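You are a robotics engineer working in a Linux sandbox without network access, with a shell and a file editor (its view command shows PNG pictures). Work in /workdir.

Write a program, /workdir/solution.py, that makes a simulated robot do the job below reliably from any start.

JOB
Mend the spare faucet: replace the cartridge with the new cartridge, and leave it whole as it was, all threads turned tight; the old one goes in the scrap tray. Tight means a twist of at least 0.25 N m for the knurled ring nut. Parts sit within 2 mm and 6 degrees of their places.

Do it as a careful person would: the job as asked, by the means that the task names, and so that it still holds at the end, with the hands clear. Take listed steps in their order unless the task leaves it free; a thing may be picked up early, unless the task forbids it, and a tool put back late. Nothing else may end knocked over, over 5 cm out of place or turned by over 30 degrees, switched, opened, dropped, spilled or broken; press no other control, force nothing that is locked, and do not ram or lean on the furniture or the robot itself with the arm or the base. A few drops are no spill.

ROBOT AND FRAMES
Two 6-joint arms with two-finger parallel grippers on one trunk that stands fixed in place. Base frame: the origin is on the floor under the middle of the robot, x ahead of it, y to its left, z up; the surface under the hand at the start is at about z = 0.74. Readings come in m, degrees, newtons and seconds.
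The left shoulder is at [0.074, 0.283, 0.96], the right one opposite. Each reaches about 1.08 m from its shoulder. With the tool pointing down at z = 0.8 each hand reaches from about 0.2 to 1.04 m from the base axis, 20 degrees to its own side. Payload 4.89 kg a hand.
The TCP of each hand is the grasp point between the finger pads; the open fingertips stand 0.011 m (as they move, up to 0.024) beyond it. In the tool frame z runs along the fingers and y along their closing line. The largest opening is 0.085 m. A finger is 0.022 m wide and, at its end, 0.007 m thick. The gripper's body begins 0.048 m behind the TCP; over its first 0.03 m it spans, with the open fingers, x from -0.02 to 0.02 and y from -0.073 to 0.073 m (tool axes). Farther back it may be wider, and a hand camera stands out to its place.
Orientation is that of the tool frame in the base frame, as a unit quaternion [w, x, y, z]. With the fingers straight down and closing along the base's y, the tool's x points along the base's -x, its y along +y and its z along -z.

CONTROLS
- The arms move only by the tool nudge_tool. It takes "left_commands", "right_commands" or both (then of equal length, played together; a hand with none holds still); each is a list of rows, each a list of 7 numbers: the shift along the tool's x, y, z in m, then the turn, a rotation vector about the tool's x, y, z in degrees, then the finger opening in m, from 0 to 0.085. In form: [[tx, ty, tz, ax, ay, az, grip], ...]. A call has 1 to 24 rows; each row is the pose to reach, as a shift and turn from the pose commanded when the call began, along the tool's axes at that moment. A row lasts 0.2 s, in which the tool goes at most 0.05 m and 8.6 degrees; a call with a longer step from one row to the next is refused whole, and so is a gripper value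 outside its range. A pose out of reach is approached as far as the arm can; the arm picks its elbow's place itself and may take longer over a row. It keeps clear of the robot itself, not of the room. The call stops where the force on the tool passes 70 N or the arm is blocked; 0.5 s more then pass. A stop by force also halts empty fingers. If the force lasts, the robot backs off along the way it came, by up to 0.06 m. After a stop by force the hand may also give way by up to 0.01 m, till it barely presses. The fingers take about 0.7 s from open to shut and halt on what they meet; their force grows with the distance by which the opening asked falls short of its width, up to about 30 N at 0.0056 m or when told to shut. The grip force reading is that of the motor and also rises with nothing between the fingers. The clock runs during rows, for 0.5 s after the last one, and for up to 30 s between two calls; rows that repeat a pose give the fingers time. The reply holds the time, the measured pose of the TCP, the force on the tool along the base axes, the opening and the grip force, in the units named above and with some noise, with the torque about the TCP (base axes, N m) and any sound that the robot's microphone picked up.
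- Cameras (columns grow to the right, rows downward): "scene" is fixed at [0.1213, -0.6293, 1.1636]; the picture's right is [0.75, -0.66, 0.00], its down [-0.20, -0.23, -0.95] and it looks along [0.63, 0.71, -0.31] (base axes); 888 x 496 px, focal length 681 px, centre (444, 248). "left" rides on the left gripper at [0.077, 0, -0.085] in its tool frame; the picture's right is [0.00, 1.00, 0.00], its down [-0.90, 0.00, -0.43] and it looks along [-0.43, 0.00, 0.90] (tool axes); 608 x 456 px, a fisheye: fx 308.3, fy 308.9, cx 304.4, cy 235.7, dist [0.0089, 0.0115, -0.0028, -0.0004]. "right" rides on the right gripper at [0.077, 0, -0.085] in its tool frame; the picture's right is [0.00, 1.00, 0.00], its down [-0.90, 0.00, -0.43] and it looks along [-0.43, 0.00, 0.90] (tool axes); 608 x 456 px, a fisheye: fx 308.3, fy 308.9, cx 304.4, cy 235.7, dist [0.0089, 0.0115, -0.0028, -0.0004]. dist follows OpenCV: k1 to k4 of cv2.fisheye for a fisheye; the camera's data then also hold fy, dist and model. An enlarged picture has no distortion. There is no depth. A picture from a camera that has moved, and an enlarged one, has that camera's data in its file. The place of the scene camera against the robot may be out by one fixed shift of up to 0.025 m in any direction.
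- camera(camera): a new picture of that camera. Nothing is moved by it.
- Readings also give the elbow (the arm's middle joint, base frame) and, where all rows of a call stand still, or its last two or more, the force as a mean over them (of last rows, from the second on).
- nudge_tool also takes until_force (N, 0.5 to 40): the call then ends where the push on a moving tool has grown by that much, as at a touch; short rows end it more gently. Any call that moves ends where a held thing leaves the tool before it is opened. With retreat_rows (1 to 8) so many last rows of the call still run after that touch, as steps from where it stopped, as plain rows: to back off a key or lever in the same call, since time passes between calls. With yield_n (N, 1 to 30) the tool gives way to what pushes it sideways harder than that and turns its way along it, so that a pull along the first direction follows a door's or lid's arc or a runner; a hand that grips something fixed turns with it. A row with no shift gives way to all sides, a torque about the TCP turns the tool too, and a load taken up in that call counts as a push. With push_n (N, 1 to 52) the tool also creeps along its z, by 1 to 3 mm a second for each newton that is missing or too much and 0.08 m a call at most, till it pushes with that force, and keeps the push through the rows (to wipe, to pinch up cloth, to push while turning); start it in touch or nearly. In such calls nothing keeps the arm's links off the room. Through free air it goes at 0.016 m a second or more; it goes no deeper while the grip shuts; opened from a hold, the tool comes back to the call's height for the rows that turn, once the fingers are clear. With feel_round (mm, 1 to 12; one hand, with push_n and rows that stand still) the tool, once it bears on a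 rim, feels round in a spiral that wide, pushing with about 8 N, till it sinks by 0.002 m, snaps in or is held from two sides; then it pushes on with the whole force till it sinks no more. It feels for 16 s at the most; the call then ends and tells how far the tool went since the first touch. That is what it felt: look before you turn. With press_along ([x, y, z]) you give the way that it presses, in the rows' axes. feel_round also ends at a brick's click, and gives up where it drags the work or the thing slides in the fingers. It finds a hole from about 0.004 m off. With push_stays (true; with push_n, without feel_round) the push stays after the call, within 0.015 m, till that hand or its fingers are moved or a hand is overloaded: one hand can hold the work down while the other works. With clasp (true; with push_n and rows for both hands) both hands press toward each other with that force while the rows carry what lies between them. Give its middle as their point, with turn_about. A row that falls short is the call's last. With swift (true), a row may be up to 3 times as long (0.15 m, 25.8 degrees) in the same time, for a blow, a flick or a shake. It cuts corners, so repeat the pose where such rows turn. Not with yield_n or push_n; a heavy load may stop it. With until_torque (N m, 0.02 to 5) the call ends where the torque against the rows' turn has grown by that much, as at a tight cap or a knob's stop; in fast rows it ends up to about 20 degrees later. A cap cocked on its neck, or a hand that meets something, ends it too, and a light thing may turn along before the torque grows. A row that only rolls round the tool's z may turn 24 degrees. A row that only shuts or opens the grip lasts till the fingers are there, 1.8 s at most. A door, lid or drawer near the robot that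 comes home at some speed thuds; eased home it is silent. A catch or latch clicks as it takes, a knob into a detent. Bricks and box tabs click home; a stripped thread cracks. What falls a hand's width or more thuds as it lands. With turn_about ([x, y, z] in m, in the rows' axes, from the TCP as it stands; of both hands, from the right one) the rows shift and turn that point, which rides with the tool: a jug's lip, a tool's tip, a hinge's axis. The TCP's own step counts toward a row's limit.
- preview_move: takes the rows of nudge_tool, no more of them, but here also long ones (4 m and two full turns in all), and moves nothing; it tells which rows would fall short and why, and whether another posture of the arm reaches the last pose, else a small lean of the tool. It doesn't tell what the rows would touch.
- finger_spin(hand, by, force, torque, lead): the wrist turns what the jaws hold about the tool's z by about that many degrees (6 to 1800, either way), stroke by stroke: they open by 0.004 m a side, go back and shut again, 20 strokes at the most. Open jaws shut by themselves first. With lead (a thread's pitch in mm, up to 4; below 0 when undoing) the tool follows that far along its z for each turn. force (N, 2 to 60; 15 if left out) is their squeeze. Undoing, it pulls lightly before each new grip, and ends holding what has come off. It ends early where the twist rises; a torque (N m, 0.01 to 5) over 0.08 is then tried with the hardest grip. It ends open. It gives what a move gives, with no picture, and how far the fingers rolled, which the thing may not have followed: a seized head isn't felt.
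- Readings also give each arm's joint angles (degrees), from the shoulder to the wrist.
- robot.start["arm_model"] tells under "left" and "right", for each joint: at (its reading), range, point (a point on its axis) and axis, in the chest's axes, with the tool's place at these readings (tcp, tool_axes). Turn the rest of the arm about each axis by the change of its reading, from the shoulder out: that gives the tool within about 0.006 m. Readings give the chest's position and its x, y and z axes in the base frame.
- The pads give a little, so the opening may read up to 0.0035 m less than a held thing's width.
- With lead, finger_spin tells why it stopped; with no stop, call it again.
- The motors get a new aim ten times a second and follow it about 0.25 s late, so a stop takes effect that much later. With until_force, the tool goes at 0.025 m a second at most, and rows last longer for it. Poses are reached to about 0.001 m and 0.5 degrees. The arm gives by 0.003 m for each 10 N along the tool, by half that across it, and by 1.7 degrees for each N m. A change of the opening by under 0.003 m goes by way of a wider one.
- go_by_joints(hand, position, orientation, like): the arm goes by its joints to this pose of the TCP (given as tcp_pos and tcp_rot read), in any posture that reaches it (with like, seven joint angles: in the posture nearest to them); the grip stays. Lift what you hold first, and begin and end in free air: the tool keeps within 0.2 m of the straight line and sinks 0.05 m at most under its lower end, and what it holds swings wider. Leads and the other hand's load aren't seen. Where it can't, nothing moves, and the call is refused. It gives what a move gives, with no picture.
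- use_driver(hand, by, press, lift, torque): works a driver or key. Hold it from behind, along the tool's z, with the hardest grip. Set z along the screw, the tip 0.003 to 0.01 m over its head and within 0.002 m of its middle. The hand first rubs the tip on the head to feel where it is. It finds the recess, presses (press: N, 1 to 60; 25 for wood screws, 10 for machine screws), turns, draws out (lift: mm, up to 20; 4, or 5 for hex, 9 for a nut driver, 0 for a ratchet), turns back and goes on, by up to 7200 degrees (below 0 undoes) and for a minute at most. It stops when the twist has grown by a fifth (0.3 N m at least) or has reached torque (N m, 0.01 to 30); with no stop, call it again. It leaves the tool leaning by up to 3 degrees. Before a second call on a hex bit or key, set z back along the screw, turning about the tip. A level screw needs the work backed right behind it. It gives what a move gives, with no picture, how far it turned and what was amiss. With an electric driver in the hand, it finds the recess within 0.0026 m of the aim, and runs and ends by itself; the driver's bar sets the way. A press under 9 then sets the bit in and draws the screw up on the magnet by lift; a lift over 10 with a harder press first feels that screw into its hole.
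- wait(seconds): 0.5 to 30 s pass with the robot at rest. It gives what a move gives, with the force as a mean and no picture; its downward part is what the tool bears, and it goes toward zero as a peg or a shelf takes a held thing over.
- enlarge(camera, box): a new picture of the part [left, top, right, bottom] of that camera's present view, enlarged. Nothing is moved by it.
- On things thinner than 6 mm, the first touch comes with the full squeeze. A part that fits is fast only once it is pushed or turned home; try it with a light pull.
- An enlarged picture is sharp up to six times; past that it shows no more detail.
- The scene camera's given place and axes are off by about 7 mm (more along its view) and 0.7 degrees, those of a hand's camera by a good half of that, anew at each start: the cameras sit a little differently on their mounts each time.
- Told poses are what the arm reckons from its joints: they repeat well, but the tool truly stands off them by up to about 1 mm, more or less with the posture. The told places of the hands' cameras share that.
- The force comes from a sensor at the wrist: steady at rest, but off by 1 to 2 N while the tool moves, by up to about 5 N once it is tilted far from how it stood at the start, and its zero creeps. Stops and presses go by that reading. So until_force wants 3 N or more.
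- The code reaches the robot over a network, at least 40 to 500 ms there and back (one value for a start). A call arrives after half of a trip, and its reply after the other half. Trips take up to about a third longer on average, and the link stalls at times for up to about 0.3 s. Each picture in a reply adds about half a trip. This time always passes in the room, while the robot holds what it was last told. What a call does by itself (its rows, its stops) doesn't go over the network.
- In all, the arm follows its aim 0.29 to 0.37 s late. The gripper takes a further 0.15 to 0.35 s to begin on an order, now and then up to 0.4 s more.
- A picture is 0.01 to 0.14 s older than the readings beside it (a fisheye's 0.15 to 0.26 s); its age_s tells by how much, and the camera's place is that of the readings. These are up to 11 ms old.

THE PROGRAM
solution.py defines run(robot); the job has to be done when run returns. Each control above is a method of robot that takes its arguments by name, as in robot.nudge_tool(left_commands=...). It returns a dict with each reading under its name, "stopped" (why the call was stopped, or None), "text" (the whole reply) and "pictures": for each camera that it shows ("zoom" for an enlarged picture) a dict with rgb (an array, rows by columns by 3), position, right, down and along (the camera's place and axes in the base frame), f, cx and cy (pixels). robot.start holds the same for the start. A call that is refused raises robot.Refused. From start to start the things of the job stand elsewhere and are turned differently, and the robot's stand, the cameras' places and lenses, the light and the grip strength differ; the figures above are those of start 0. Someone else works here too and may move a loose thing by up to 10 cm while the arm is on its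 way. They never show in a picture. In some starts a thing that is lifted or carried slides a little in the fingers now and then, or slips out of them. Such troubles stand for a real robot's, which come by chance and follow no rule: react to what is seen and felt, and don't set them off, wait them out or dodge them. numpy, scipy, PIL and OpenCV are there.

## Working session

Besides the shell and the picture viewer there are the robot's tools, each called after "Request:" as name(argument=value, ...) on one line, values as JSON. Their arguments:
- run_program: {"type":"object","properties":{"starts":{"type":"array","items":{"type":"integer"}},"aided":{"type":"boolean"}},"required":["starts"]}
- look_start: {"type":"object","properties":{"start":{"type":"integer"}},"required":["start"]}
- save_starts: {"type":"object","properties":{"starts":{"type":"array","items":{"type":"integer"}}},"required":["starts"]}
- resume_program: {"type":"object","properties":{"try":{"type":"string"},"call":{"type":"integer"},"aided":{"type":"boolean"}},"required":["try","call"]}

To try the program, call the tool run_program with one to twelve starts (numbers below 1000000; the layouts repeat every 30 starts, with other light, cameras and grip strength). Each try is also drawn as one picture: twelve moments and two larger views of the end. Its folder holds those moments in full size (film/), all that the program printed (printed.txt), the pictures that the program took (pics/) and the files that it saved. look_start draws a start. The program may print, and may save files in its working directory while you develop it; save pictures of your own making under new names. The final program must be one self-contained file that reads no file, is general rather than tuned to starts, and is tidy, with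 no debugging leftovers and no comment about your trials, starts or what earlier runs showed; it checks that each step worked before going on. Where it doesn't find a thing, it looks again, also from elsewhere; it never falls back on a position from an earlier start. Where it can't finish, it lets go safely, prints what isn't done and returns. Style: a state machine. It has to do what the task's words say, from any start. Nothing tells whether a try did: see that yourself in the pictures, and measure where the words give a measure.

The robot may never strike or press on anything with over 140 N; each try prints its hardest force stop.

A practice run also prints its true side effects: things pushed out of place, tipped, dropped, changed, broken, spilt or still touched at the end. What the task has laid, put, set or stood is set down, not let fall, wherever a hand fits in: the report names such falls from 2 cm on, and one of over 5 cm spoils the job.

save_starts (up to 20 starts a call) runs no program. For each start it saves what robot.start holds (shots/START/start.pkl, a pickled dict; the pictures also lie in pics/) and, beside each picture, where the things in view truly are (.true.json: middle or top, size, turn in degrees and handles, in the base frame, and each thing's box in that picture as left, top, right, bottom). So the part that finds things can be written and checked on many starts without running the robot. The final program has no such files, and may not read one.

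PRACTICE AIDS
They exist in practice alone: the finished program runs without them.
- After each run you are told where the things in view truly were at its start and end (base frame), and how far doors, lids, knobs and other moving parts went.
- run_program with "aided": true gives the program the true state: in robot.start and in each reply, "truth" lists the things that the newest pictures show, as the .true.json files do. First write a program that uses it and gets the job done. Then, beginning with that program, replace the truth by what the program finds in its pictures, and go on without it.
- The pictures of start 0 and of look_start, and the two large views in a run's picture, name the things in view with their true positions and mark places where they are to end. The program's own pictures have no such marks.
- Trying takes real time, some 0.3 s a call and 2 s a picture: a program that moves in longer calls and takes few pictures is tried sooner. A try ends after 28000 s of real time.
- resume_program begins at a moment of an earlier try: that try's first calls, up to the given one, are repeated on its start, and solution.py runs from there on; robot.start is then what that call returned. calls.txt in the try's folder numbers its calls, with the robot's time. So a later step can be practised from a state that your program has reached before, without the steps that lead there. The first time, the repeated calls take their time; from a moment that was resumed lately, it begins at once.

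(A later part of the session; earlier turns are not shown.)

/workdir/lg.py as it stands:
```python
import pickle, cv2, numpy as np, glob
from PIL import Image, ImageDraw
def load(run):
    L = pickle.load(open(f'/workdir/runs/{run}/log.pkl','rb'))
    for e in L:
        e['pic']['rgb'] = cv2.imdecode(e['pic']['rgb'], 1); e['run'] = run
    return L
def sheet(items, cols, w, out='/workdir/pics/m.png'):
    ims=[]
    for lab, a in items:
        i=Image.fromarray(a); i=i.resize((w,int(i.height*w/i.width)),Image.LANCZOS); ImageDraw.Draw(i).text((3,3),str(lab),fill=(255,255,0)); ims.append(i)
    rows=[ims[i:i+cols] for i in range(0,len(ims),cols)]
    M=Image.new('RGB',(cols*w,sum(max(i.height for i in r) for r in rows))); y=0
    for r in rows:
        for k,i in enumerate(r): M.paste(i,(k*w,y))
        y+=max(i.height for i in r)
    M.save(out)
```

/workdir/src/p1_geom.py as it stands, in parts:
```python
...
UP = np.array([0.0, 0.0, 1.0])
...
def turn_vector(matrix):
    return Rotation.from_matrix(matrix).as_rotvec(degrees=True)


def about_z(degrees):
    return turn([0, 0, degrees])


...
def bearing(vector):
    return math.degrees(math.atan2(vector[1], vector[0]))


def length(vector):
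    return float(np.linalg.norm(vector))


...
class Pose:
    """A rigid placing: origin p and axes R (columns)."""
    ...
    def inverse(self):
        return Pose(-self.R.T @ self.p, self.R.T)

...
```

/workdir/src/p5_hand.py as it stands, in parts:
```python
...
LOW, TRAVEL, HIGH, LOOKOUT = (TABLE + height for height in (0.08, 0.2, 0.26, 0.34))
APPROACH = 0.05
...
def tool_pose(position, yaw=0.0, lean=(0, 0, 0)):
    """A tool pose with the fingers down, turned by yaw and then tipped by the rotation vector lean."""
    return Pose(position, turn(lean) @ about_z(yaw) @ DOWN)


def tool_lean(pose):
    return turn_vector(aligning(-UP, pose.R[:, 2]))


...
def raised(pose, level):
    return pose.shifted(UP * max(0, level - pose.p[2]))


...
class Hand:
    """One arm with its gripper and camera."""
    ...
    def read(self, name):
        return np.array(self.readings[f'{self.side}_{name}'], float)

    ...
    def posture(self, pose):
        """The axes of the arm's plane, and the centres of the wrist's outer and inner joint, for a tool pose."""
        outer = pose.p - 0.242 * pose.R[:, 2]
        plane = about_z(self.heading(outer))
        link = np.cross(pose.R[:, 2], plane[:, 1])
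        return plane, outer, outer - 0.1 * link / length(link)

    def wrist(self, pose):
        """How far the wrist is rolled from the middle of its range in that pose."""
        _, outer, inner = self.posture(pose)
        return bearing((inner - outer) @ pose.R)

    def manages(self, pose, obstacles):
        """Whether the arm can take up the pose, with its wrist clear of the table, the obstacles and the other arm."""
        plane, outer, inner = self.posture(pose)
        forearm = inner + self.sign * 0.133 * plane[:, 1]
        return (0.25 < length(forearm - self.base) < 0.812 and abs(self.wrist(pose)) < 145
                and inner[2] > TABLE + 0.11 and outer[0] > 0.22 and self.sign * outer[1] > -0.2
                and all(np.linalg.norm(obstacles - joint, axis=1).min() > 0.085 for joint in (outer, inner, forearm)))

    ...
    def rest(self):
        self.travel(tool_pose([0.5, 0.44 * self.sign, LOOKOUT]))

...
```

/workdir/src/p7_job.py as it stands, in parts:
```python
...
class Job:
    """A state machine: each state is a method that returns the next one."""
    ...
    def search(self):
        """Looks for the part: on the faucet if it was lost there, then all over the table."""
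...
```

```bash
cd /workdir && cat build.sh && cat src/p1_geom.py && cat > x_prev.py <<'EOF'


def run(robot):
    import pickle
    job = Job(robot)
    rng = np.random.default_rng(1)
    out = []
    far = np.array([[5.0, 5, 5]])
    for hand in job.hands:
        hand.rest()
    for k in range(900):
        hand = job.hands[k % 2]
        while True:
            lean = about_z(rng.uniform(0, 360)) @ [rng.choice([0, 20, 35, 45, 55, 65, 65]), 0, 0]
            tool = tool_pose([rng.uniform(0.32, 0.85), rng.uniform(-0.45, 0.45), rng.uniform(0.76, 0.79)], rng.uniform(-180, 180), lean)
            near = tool * Pose(-UP * APPROACH)
            if all(hand.manages(p, far) for p in (tool, near, raised(near, HIGH))):
                break
        start = hand.pose
        line = hand.line(start, raised(near, HIGH), 0.04)
        path = [line[i] for i in np.unique(np.linspace(0, len(line) - 1, 12).astype(int))] + [near, tool, near, raised(near, HIGH)]
        rows = []
        prev = np.zeros(3)
        for pose in path:
            s = start.inverse() * pose
            v = turn_vector(s.R)
            rows.append([*map(float, s.p), *map(float, v), 0.085])
        try:
            r = robot.preview_move(**{hand.side + '_commands': rows})
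            out.append((hand.side, tool.p, tool.R, len(rows), r['text'], {k: v for k, v in r.items() if k not in ('pictures', 'text')}))
        except robot.Refused as e:
            out.append((hand.side, tool.p, tool.R, len(rows), 'REFUSED ' + str(e), {}))
        if k < 6:
            print(out[-1][4], out[-1][5])
    pickle.dump((out, robot.start['arm_model'], robot.start['chest position']), open('prev.pkl', 'wb'))
EOF
./build.sh x_prev.py
```

```text
#!/bin/sh
# usage: build.sh [extra dev files]
cd /workdir; cat src/p*.py "$@" > solution.py; python3 -c "exec(open('solution.py').read().split('# ======== DEV')[0])" && wc -l solution.py
import collections
import functools
import itertools
import math

import cv2
import numpy as np
from scipy.spatial import cKDTree
from scipy.spatial.transform import Rotation

MM = 0.001
TABLE = 0.74
UP = np.array([0.0, 0.0, 1.0])
SURE = 0.62


# ---------------------------------------------------------------- geometry

def turn(vector):
    """Rotation matrix of a rotation vector in degrees."""
    return cv2.Rodrigues(np.radians(np.asarray(vector, float)))[0]


def turn_vector(matrix):
    return Rotation.from_matrix(matrix).as_rotvec(degrees=True)


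def about_z(degrees):
    return turn([0, 0, degrees])


def wrap(degrees, period=360.0):
    return (degrees + period / 2) % period - period / 2


def bearing(vector):
    return math.degrees(math.atan2(vector[1], vector[0]))


def length(vector):
    return float(np.linalg.norm(vector))


def aligning(start, end):
    """The least rotation that takes one unit vector to another."""
    axis = np.cross(start, end)
    return turn(axis / (length(axis) + 1e-12) * math.degrees(math.atan2(length(axis), start @ end)))


class Pose:
    """A rigid placing: origin p and axes R (columns)."""

    def __init__(self, p=(0, 0, 0), R=None):
        self.p = np.array(p, float)
        self.R = np.eye(3) if R is None else np.array(R, float)

    def __mul__(self, other):
        return Pose(self.p + self.R @ other.p, self.R @ other.R)

    def inverse(self):
        return Pose(-self.R.T @ self.p, self.R.T)

    def carry(self, points):
        return np.asarray(points, float) @ self.R.T + self.p

    def local(self, points):
        return (np.asarray(points, float) - self.p) @ self.R

    def shifted(self, shift, spin=(0, 0, 0)):
        """Shifted, and turned about its own origin, along the outer axes."""
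        return Pose(self.p + shift, turn(spin) @ self.R)

    @property
    def yaw(self):
        return bearing(self.R[:, 0])

    @property
    def tilt(self):
        return math.degrees(math.acos(np.clip(self.R[2, 2], -1, 1)))


# ---------------------------------------------------------------- shapes

class Lathe:
    """A turned piece, given by its closed (radius, height) section in mm."""
    CELL = 0.25 * MM

    def __init__(self, section, rings=None):
        self.section = np.array(section, float) * MM
        self.rings = self.section if rings is None else np.array(rings, float).reshape(-1, 2) * MM
        self.low = self.section[:, 1].min() - 2 * self.CELL
        cells = (self.section - [0, self.low]) / self.CELL
        solid = np.zeros(np.ceil(cells.max(0)[::-1]).astype(int) + 3, np.uint8)
        cv2.fillPoly(solid, [np.round(cells).astype(np.int32)], 1)
        self.solid = cv2.erode(solid, np.ones((3, 3), np.uint8), borderType=cv2.BORDER_REPLICATE) > 0

    def contains(self, points):
        column = (np.hypot(points[..., 0], points[..., 1]) / self.CELL + 0.5).astype(int)
        row = ((points[..., 2] - self.low) / self.CELL + 0.5).astype(int)
        return self.solid[np.clip(row, 0, len(self.solid) - 1), np.minimum(column, self.solid.shape[1] - 1)]

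    def outline(self, eye, spacing):
        for radius, height in self.rings:
            angle = np.linspace(0, 2 * np.pi, int(2 * np.pi * radius / spacing), endpoint=False)
            cos, sin = np.cos(angle), np.sin(angle)
            yield np.c_[radius * cos, radius * sin, height + 0 * cos], np.c_[-sin, cos, 0 * cos]
        distance, toward = math.hypot(eye[0], eye[1]), math.atan2(eye[1], eye[0])
        for (r0, z0), (r1, z1) in zip(self.section, self.section[1:]):
            if z1 - z0 > 4 * MM and r0 == r1 and 0 < r0 < distance:
                for angle in toward + math.acos(r0 / distance) * np.array([-1, 1]):
                    x, y = r0 * math.cos(angle), r0 * math.sin(angle)
                    yield segment([x, y, z0], [x, y, z1], spacing)

    def hull(self):
        angle = np.radians(np.arange(0, 360, 22.5))
        section = np.vstack([np.linspace(a, b, 1 + int(length(b - a) / (10 * MM)), endpoint=False)
                             for a, b in zip(self.section, self.section[1:])])
        return np.vstack([np.c_[r * np.cos(angle), r * np.sin(angle), z + 0 * angle] for r, z in section])


class Block:
    """A box, given by its spans in mm; the edges that show are 'all', 'none', the 'top' face's or the 'front' one's."""

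    def __init__(self, x, y, z, edges='all'):
        self.spans, self.edges = np.array([x, y, z], float) * MM, edges

    def contains(self, points):
        inside = np.ones(points.shape[:-1], bool)
        for axis, (low, high) in enumerate(self.spans):
            inside &= (points[..., axis] > low + 0.2 * MM) & (points[..., axis] < high - 0.2 * MM)
        return inside

    def outline(self, eye, spacing):
        sight = UP if self.edges == 'top' else eye - self.spans.mean(1)
        axis = np.abs(sight).argmax()
        face = self.spans[axis, int(sight[axis] > 0)]
        for a, b in itertools.combinations(np.array(list(itertools.product(*self.spans))), 2):
            if (a != b).sum() == 1 and (self.edges == 'all' or self.edges != 'none' and a[axis] == b[axis] == face):
                yield segment(a, b, spacing)

    def hull(self):
        ticks = [np.linspace(low, high, 2 + int((high - low) / (10 * MM))) for low, high in self.spans]
        return np.array(list(itertools.product(*ticks)))


def segment(start, end, spacing):
    start, span = np.array(start, float), np.subtract(end, start)
    count = max(1, round(length(span) / spacing))
    return start + np.outer((np.arange(count) + 0.5) / count, span), np.tile(span / length(span), (count, 1))


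class Shape:
    """Pieces, each with its pose in the shape's frame."""
    SIGHT = np.r_[np.arange(1.2, 50, 1.6), np.arange(50, 200, 4.0)] * MM

    def __init__(self, *pieces):
        self.pieces = [piece if isinstance(piece, tuple) else (piece, Pose()) for piece in pieces]
        self.hull = np.vstack([place.carry(piece.hull()) for piece, place in self.pieces])

    def joined(self, other, pose):
        return Shape(*self.pieces, *[(piece, pose * place) for piece, place in other.pieces])

    def hides(self, points, eye):
        spans = np.linalg.norm(eye - points, axis=1, keepdims=True)
        rays = (eye - points) / spans
        points = eye - rays * np.minimum(spans, np.linalg.norm(eye - self.hull, axis=1).max() + 2 * MM)
        hidden = np.zeros(len(points), bool)
        for piece, place in self.pieces:
            path = place.local(points)[:, None] + self.SIGHT[:, None] * (rays @ place.R)[:, None]
            hidden |= piece.contains(path).any(1)
        return hidden

    def edges(self, eye, spacing):
        """Points on the edges that the shape turns to the eye, with their directions."""
        found = [(place.carry(points), along @ place.R.T) for piece, place in self.pieces
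                 for points, along in piece.outline(place.local(eye), spacing)]
        points, along = (np.vstack(column) for column in zip(*found))
        seen = ~self.hides(points, eye)
        return points[seen], along[seen]
1791 solution.py
```

Request:
run_program(starts=[30])

```text
start 30: the program ran to its end; ended at 81 s after 902 calls; force stops 0; side effects: none; picture: runs/029_start30/film.png
truly, at the start (base frame, m): spare faucet middle [0.723, 0.088, 0.796], turned -62.0 degrees; new cartridge middle [0.67, 0.293, 0.779], turned -26.0 degrees; faucet dome middle [0.761, 0.108, 0.857], turned -62.0 degrees; faucet lever middle [0.731, 0.093, 0.889], turned -62.0 degrees; cartridge middle [0.761, 0.108, 0.859], turned -62.0 degrees; scrap tray top [0.728, -0.297, 0.744], turned -87.0 degrees; parts tray middle [0.684, 0.366, 0.746], turned -95.0 degrees; scrap tray middle [0.728, -0.297, 0.75], turned -87.0 degrees
truly, at the end (base frame, m): spare faucet middle [0.723, 0.088, 0.796], turned -62.0 degrees; new cartridge middle [0.67, 0.293, 0.779], turned -26.0 degrees; faucet dome middle [0.761, 0.108, 0.857], turned -62.0 degrees; faucet lever middle [0.731, 0.093, 0.889], turned -62.0 degrees; cartridge middle [0.761, 0.108, 0.859], turned -62.0 degrees; scrap tray top [0.728, -0.297, 0.744], turned -87.0 degrees; parts tray middle [0.684, 0.366, 0.746], turned -95.0 degrees; scrap tray middle [0.728, -0.297, 0.75], turned -87.0 degrees; dish soap bar middle [0.655, -0.7, 0.748], turned -87.0 degrees
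every row is in reach {'stopped': None, 'every row is in reach': ''}
every row is in reach {'stopped': None, 'every row is in reach': ''}
every row is in reach {'stopped': None, 'every row is in reach': ''}
every row is in reach {'stopped': None, 'every row is in reach': ''}
every row is in reach {'stopped': None, 'every row is in reach': ''}
every row is in reach {'stopped': None, 'every row is in reach': ''}
```

```bash
cd /workdir && cat dv.py | head -30; cat > w6.py <<'EOF'
import pickle, numpy as np, collections, re
exec(''.join(open(f'src/{n}.py').read() for n in ['p1_geom','p2_parts','p3_view','p4_find','p5_hand']))
out, model, chest = pickle.load(open('runs/029_start30/prev.pkl','rb'))
np.set_printoptions(precision=3, suppress=True, linewidth=200)
def mk(side):
    h = Hand.__new__(Hand); h.side=side; h.sign=1 if side=='left' else -1; h.base=np.add(chest, model[side]['point'][0]); return h
H={s:mk(s) for s in ('left','right')}
print(H['left'].base, model['left']['range'])
c=collections.Counter(re.sub(r'[-\d.]+','#',o[4])[:150] for o in out)
for k,v in c.most_common(14): print(v,k)
rows=[]
for side,p,R,n,text,d in out:
    h=H[side]; tool=Pose(p,R); near=tool*Pose(-UP*APPROACH)
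    cross=min(h.sign*bearing(h.posture(q)[0][:,0]) for q in (tool,near))
    crossb=min(h.sign*bearing(h.posture(q)[1]-h.base) for q in (tool,near))
    pl,outer,inner=h.posture(near)
    fore=inner+h.sign*0.133*pl[:,1]
    rows.append((text.startswith('every'),side,cross,crossb,outer*[1,h.sign,1],length(fore-h.base),length(tool_lean(tool)),h.wrist(tool),text))
for r in sorted(rows,key=lambda r:r[2]):
    if not r[0]: print(r[1][0],'%.0f %.0f'%r[2:4],r[4],'%.2f %.0f %.0f'%r[5:8],r[8][:170].replace('\n',' | '))
print('ok with most crossing')
for r in sorted([r for r in rows if r[0]],key=lambda r:r[2])[:25]: print(r[1][0],'%.0f %.0f'%r[2:4],r[4],'%.2f %.0f %.0f'%r[5:8])
EOF
python3 w6.py | cut -c1-250
```

```text
import glob,sys,pickle,time
for f in sorted(glob.glob('/workdir/src/p[1-6]_*.py')): exec(compile(open(f).read(),f,'exec'))
import lg
np.set_printoptions(precision=4, suppress=True, linewidth=200)
TN = {'old cartridge': 'cartridge', 'new cartridge': 'new cartridge', 'ring nut': 'knurled ring nut', 'dome': 'faucet dome', 'lever': 'faucet lever'}
PARTS={p.name:p for p in (OLD,NEW,NUT,DOME,LEVER)}
def mkview(e,mount=None):
    if mount is None and e['mount']: mount=Pose(*e['mount'])
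    return View(e['pic'],mount,[(Shape(*[Block(*s,'none') for s in finger_blocks(e['width'])]),Pose(*e['pose']))])
def overlay(v,items,sp=1.0*MM,img=None):
    im=(v.rgb.copy() if img is None else img)
    for sh,po in items:
        P,_,_=v.edges(sh,po,sp)
        for u in v.project(po.carry(P)):
            cv2.circle(im,tuple(np.round(u*16).astype(int)),12,(0,255,0),-1,cv2.LINE_AA,4)
    return im
def tfaucet(T):
    t=T['spare faucet']; y=t['yaw']+90
    return Pose([*(np.array(t['centre'][:2])+0.0425*about_z(y)[:2,0]),TABLE],about_z(y))
def cases(runs):
    """(run, part, truth, wide views, close views)"""
    for run in runs:
        L=lg.load(run)
        for name in TN:
            w=[e for e in L if e['part']==name and e['tag']=='drop']; c=[e for e in L if e['part']==name and e['tag']=='close']
            if len(c)==3: yield run,PARTS[name],c[-1]['truth'][TN[name]],w,c
R23=['023_start%d'%i for i in range(60,72)]
[0.06 0.42 0.96] [[-170.0, 170.0], [-95.0, 112.0], [0.0, 0.0], [2.0, 164.0], [-66.0, 273.0], [-170.0, 170.0], [-175.0, 175.0]]
890 every row is in reach
2 left hand would fall short: row #, #, #, #, #, # (row #: the arm would meet the robot's body; short by # m and # degrees; no clear posture reaches the
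2 right hand would fall short: row #, #, #, #, # (row #: joint # at its end (# is at the shoulder); short by # m and # degrees; another posture of the a
2 left hand would fall short: row #, #, #, #, # (row #: the arm would meet the robot's body; short by # m and # degrees; no clear posture reaches the la
1 right hand would fall short: row #, #, #, #, # (row #: the arm would meet the robot's body; short by # m and # degrees; no clear posture reaches the l
1 left hand would fall short: row #, #, #, # (row #: the arm would meet the robot's body; short by # m and # degrees; no clear posture reaches the last 
1 right hand would fall short: row #, #, #, # (row #: the arm would meet the robot's body; short by # m and # degrees; no clear posture reaches the last
1 left hand would fall short: row #, #, #, #, # (row #: joint # at its end (# is at the shoulder); short by # m and # degrees; another posture of the ar
l -43 -58 [ 0.324 -0.009  0.907] 0.39 65 40 left hand would fall short: row 8, 9, 10, 11, 12, 13 (row 8: the arm would meet the robot's body; short by 0.008 m and 2.0 degrees; no clear posture reaches the last pose
r -40 -54 [ 0.366 -0.008  0.913] 0.41 65 104 right hand would fall short: row 12, 13, 14, 15, 16 (row 12: the arm would meet the robot's body; short by 0.017 m and 9.0 degrees; no clear posture reaches the last pose
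r -37 -48 [ 0.499 -0.072  0.903] 0.59 65 131 right hand would fall short: row 12, 13, 14, 15, 16 (row 12: joint 6 at its end (1 is at the shoulder); short by 0.005 m and 46.0 degrees; another posture of the arm reac
l -36 -46 [ 0.565 -0.106  0.912] 0.67 65 -144 left hand would fall short: row 12, 13, 14, 15, 16 (row 12: joint 6 at its end (1 is at the shoulder); short by 0.005 m and 43.0 degrees; another posture of the arm reach
r -35 -53 [0.324 0.075 0.888] 0.32 65 -20 right hand would fall short: row 9, 10, 12, 13 (row 9: the arm would meet the robot's body; short by 0.014 m and 4.0 degrees; no clear posture reaches the last pose from 
r -27 -37 [ 0.659 -0.035  0.91 ] 0.68 65 137 right hand would fall short: row 12, 13, 14, 15, 16 (row 12: joint 6 at its end (1 is at the shoulder); short by 0.004 m and 37.0 degrees; another posture of the arm reac
l -27 -47 [0.33  0.135 0.902] 0.28 65 -113 left hand would fall short: row 12, 13, 14, 15, 16 (row 12: the arm would meet the robot's body; short by 0.012 m and 11.0 degrees; no clear posture reaches the last pose
l -12 -26 [0.547 0.178 0.901] 0.43 65 -91 left hand would fall short: row 13, 14, 15, 16 (row 13: the arm would meet the robot's body; short by 0.192 m and 1.0 degrees; no clear posture reaches the last pose from
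l -8 -19 [0.778 0.179 0.908] 0.65 65 72 left hand would fall short: row 11, 12, 13, 14, 15, 16 (row 11: the arm would meet the robot's body; short by 0.008 m and 2.0 degrees; no clear posture reaches the last p
l -8 -19 [0.729 0.188 0.903] 0.60 65 81 left hand would fall short: row 12, 13, 14, 15, 16 (row 12: the arm would meet the robot's body; short by 0.033 m and 13.0 degrees; no clear posture reaches the last pose
ok with most crossing
r -57 -70 [ 0.28  -0.169  0.945] 0.53 55 -90
r -57 -69 [ 0.269 -0.135  1.026] 0.50 35 -114
r -56 -69 [ 0.263 -0.114  1.036] 0.46 20 -23
l -55 -67 [ 0.319 -0.165  1.008] 0.54 35 18
l -55 -67 [ 0.311 -0.174  0.939] 0.53 55 -94
r -55 -70 [ 0.229 -0.054  1.004] 0.40 35 -61
r -55 -68 [ 0.267 -0.105  1.061] 0.46 20 80
r -55 -66 [ 0.315 -0.162  0.972] 0.55 45 -25
l -55 -66 [ 0.312 -0.15   0.969] 0.54 45 -30
r -55 -66 [ 0.336 -0.164  0.994] 0.55 45 72
l -54 -70 [ 0.224 -0.037  0.933] 0.37 55 98
r -54 -69 [ 0.252 -0.073  1.   ] 0.43 35 -81
l -54 -65 [ 0.342 -0.186  1.076] 0.57 0 -106
l -53 -65 [ 0.349 -0.191  1.041] 0.58 20 -97
r -53 -66 [ 0.301 -0.117  0.975] 0.51 45 -5
l -52 -64 [ 0.348 -0.169  0.97 ] 0.57 45 116
l -52 -65 [ 0.324 -0.135  1.063] 0.51 0 85
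l -52 -63 [ 0.372 -0.192  1.046] 0.58 20 -84
r -51 -66 [ 0.27  -0.055  1.011] 0.41 35 63
l -51 -62 [ 0.373 -0.178  1.059] 0.57 0 90
r -51 -64 [ 0.316 -0.101  1.016] 0.48 35 -123
l -51 -64 [ 0.319 -0.11   1.012] 0.49 35 -70
l -51 -62 [ 0.379 -0.15   1.001] 0.55 35 23
r -51 -63 [ 0.33  -0.117  1.072] 0.50 0 -62
l -50 -61 [ 0.392 -0.178  1.062] 0.58 20 93
```

```bash
cd /workdir && awk '$1+0>=330 && $1+0<=400' runs/028_start95/dev.txt | grep -v "warmth" | cut -c1-190; python3 - <<'EOF'
import lg
L=lg.load('028_start95'); last=None
for i,e in enumerate(L):
    t=e['truth'].get('spare faucet')
    if t and (t['centre'],t['yaw'])!=last: print(i,e['tag'],e['part'],t['centre'],t['yaw']); last=(t['centre'],t['yaw'])
EOF
```

```text
 330.9     play 4   l p[472.9  48.7 940.2] yaw -60.1 lean 0 w 85.3 F[-0.2  0.   0. ] Tz -0.02
 331.9   look 45 left zoom
 331.9   part dome 0.92 (534.6 84.4 772.1 y-0.2 t179.7) mid[534.7  84.5 755.7] T[[0.534, 0.084, 0.756] y23.0 t180 z0.74] 0.6s
 331.9   PLAN left [ 0.  0. 14.] 0.052000000000000005 p [0.526 0.077 0.77 ] yaw -142 lean [ 28. -35.   0.] j7 -107 pad [ 0. -0. 16.] stance 90 0.7s
 338.3     play 21   l p[498.2  55.7 905.5] yaw -141.8 lean 45 w 70.3 F[ 1.5 -0.1 -0.1] Tz 0.10
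 342.7     play 4 {'until_force': 6}  l p[497.8  55.1 809.2] yaw -142.1 lean 45 w 70.3 F[1.1 0.3 0.1] Tz 0.07
 347.2     play 19 {'until_force': 5}  l p[525.3  77.7 769.9] yaw -142.0 lean 45 w 70.3 F[ 2.  -0.4  0.7] Tz 0.16
 349.3     play 1   l p[525.3  77.5 770. ] yaw -142.0 lean 45 w 53.1 F[ 1.1 -0.4  0.3] Tz 0.11
 349.3 STATE lift dome
 351.5     play 8   l p[525.1  77.6 783.5] yaw -142.0 lean 45 w 53.1 F[ 0.9  0.  -0.4] Tz 0.04
 352.8     play 3   l p[505.9  62.7 816.3] yaw -142.1 lean 44 w 52.5 F[ 6.2  1.6 -9.6] Tz -0.06
 352.8 STATE park dome
 353.8   look 46 left zoom
 353.8   load (9.9 0.0 6.1 y48.1 t45.0) world (514.9 69.7 819.2 y-0.3 t179.0) match 0.34 T[[0.516, 0.07, 0.8] y19.0 t140 z0.765] 0.5s
 353.8   spot (434.4 -124.6 766.4 y20.0 t90.0) [-42. -17.   0.] j7 -27 8.9s
 365.5 TROUBLE Dropped('the dome slipped out of the fingers') T[[0.492, 0.109, 0.76] y251.0 t164 z0.736]
 365.5 STATE withdraw dome
 366.9     play 1   l p[494.   31.6 883.7] yaw -130.8 lean 37 w 19.9 F[0.8 0.2 0.1] Tz 0.04
 369.0     play 7   l p[467.3  17.6 940. ] yaw -130.8 lean 37 w 19.9 F[ 1.2 -0.1 -0.5] Tz 0.05
 369.0 STATE search dome
 374.2     play 23   l p[ 360.7   -0.5 1080.2] yaw 0.1 lean 0 w 85.3 F[ 0.5 -0.6  1.3] Tz 0.00
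 375.3   look 47 left wide
 375.3   tray None [0.84, -0.277, 0.75]
 377.8   look 48 left zoom
 377.8   glance dome 0.88 (486.1 115.2 773.1 y0.1 t179.8) T[[0.487, 0.116, 0.756] y165.0 t180 z0.74] 1.2s
 381.4     play 7   l p[485.2 185.5 940. ] yaw -0.1 lean 0 w 85.3 F[ 0.3 -0.5  1.1] Tz 0.03
 382.4   look 49 left zoom
 383.9     play 4   l p[486.1  45.  939.2] yaw -0.0 lean 0 w 85.3 F[-0.2  0.1  0.6] Tz -0.02
 385.0   look 50 left zoom
 385.0   part dome 0.93 (487.8 115.7 772.0 y-0.5 t179.7) mid[487.7 115.7 755.6] T[[0.487, 0.116, 0.756] y165.0 t180 z0.74] 0.6s
 385.0   IDENT dome 0.93 (487.7 115.7 772.8 y-0.5 t180.0) mid[487.7 115.7 756.4] T[[0.487, 0.116, 0.756] y165.0 t180 z0.74] 2.6s
 385.0 STATE grasp dome
 385.0 STATE turn_up dome
 385.0   PLAN left [ 0.  0. 14.] 0.052000000000000005 p [0.478 0.11  0.77 ] yaw -150 lean [ 22. -39.   0.] j7 -118 pad [ 0. -0. 16.] stance 90 0.7s
 390.3     play 3   l p[ 470.1  120.9 1000.5] yaw 0.0 lean 0 w 70.3 F[-0.2 -1.   0.9] Tz -0.02
 391.3   look 51 left wide
 393.7     play 8   l p[427.3 151.1 940.1] yaw 60.1 lean 0 w 85.3 F[-0.2  0.3  1.5] Tz -0.01
 394.7   look 52 left zoom
 396.3     play 4   l p[548.4  81.1 939.4] yaw 60.0 lean 0 w 85.3 F[-0.8 -0.3  1.4] Tz 0.00
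 397.4   look 53 left zoom
 397.4   part dome 0.93 (488.1 115.1 772.3 y-0.6 t179.8) mid[488.  115.  755.9] T[[0.487, 0.116, 0.756] y165.0 t180 z0.74] 0.7s
 397.4   PLAN left [ 0.  0. 14.] 0.052000000000000005 p [0.478 0.11  0.77 ] yaw 28 lean [ 21. -40.   0.] j7 59 pad [-0. -0. 16.] stance 90 0.7s
0 look_round None [0.607, 0.097, 0.796] -83.0
46 park dome [0.604, 0.094, 0.796] -81.0
47 search dome [0.589, 0.087, 0.796] -78.0
```

```bash
cd /workdir && cat > w7.py <<'EOF'
import glob,re,sys,numpy as np,collections
R=collections.defaultdict(list)
for f in sorted(glob.glob('runs/0[23]*/dev.txt')):
    if int(f[5:8])<int(sys.argv[1]): continue
    prev=''
    for l in open(f):
        m=re.search(r'(IDENT|part) (.*?) (\d\.\d\d) \(.*?\) mid\[(.*?)\] T\[\[(.*?)\]',l)
        if m:
            mid=np.array(m[4].split(),float); t=np.array(m[5].split(','),float)*1000
            ok=np.linalg.norm((mid-t)[:2])<12
            R[m[1],m[2],ok].append((float(m[3]),f[5:-8],l.split()[0]))
for k in sorted(R):
    v=sorted(R[k]); print(k,len(v),'low' if k[2] else 'high',[(a,b[:3]+b[9:],c) for a,b,c in (v[:5] if k[2] else v[::-1][:5])])
EOF
python3 w7.py 26 | cut -c1-260
```

```text
('IDENT', 'dome', np.False_) 10 high [(0.64, '02778', '321.6'), (0.58, '02777', '206.8'), (0.5, '02778', '473.7'), (0.48, '02778', '219.7'), (0.47, '02778', '424.4')]
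('IDENT', 'dome', np.True_) 52 low [(0.66, '02776', '520.8'), (0.75, '02776', '441.9'), (0.78, '02776', '125.9'), (0.79, '02777', '439.0'), (0.8, '02779', '335.3')]
('IDENT', 'lever', np.False_) 50 high [(0.91, '02673', '1055.3'), (0.67, '02890', '1124.0'), (0.64, '02890', '744.0'), (0.64, '02890', '1007.4'), (0.63, '02890', '958.2')]
('IDENT', 'lever', np.True_) 39 low [(0.4, '02890', '336.4'), (0.41, '02890', '388.7'), (0.44, '02890', '1390.6'), (0.73, '02673', '821.0'), (0.76, '02892', '220.5')]
('IDENT', 'new cartridge', np.True_) 6 low [(0.72, '02672', '277.2'), (0.73, '02649', '387.1'), (0.74, '02648', '276.1'), (0.8, '02647', '274.6'), (0.84, '02646', '348.3')]
('IDENT', 'ring nut', np.True_) 5 low [(0.78, '02673', '560.4'), (0.79, '02673', '254.8'), (0.84, '02646', '278.4'), (0.85, '02646', '446.5'), (0.93, '02673', '483.4')]
('part', 'dome', np.False_) 12 high [(0.64, '02778', '321.6'), (0.58, '02777', '206.8'), (0.49, '02778', '473.7'), (0.47, '02778', '424.4'), (0.47, '02778', '219.7')]
('part', 'dome', np.True_) 112 low [(0.66, '02776', '520.8'), (0.74, '02776', '138.3'), (0.74, '02776', '456.9'), (0.75, '02776', '441.9'), (0.76, '02776', '377.4')]
('part', 'lever', np.False_) 57 high [(0.89, '02673', '1055.3'), (0.67, '02890', '1124.0'), (0.64, '02890', '744.0'), (0.64, '02890', '1007.4'), (0.63, '02890', '958.2')]
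('part', 'lever', np.True_) 80 low [(0.4, '02890', '336.4'), (0.44, '02890', '1390.6'), (0.5, '02673', '803.9'), (0.6, '02892', '249.1'), (0.73, '02673', '821.0')]
('part', 'new cartridge', np.True_) 18 low [(0.72, '02672', '277.2'), (0.73, '02647', '274.6'), (0.73, '02649', '387.1'), (0.74, '02648', '276.1'), (0.84, '02646', '348.3')]
('part', 'old cartridge', np.True_) 12 low [(0.86, '02648', '259.8'), (0.87, '02648', '568.1'), (0.87, '02672', '552.9'), (0.87, '02673', '1274.8'), (0.88, '02649', '698.9')]
('part', 'ring nut', np.True_) 23 low [(0.77, '02673', '560.4'), (0.79, '02672', '343.7'), (0.79, '02673', '254.8'), (0.8, '02648', '342.1'), (0.8, '02673', '578.5')]
```

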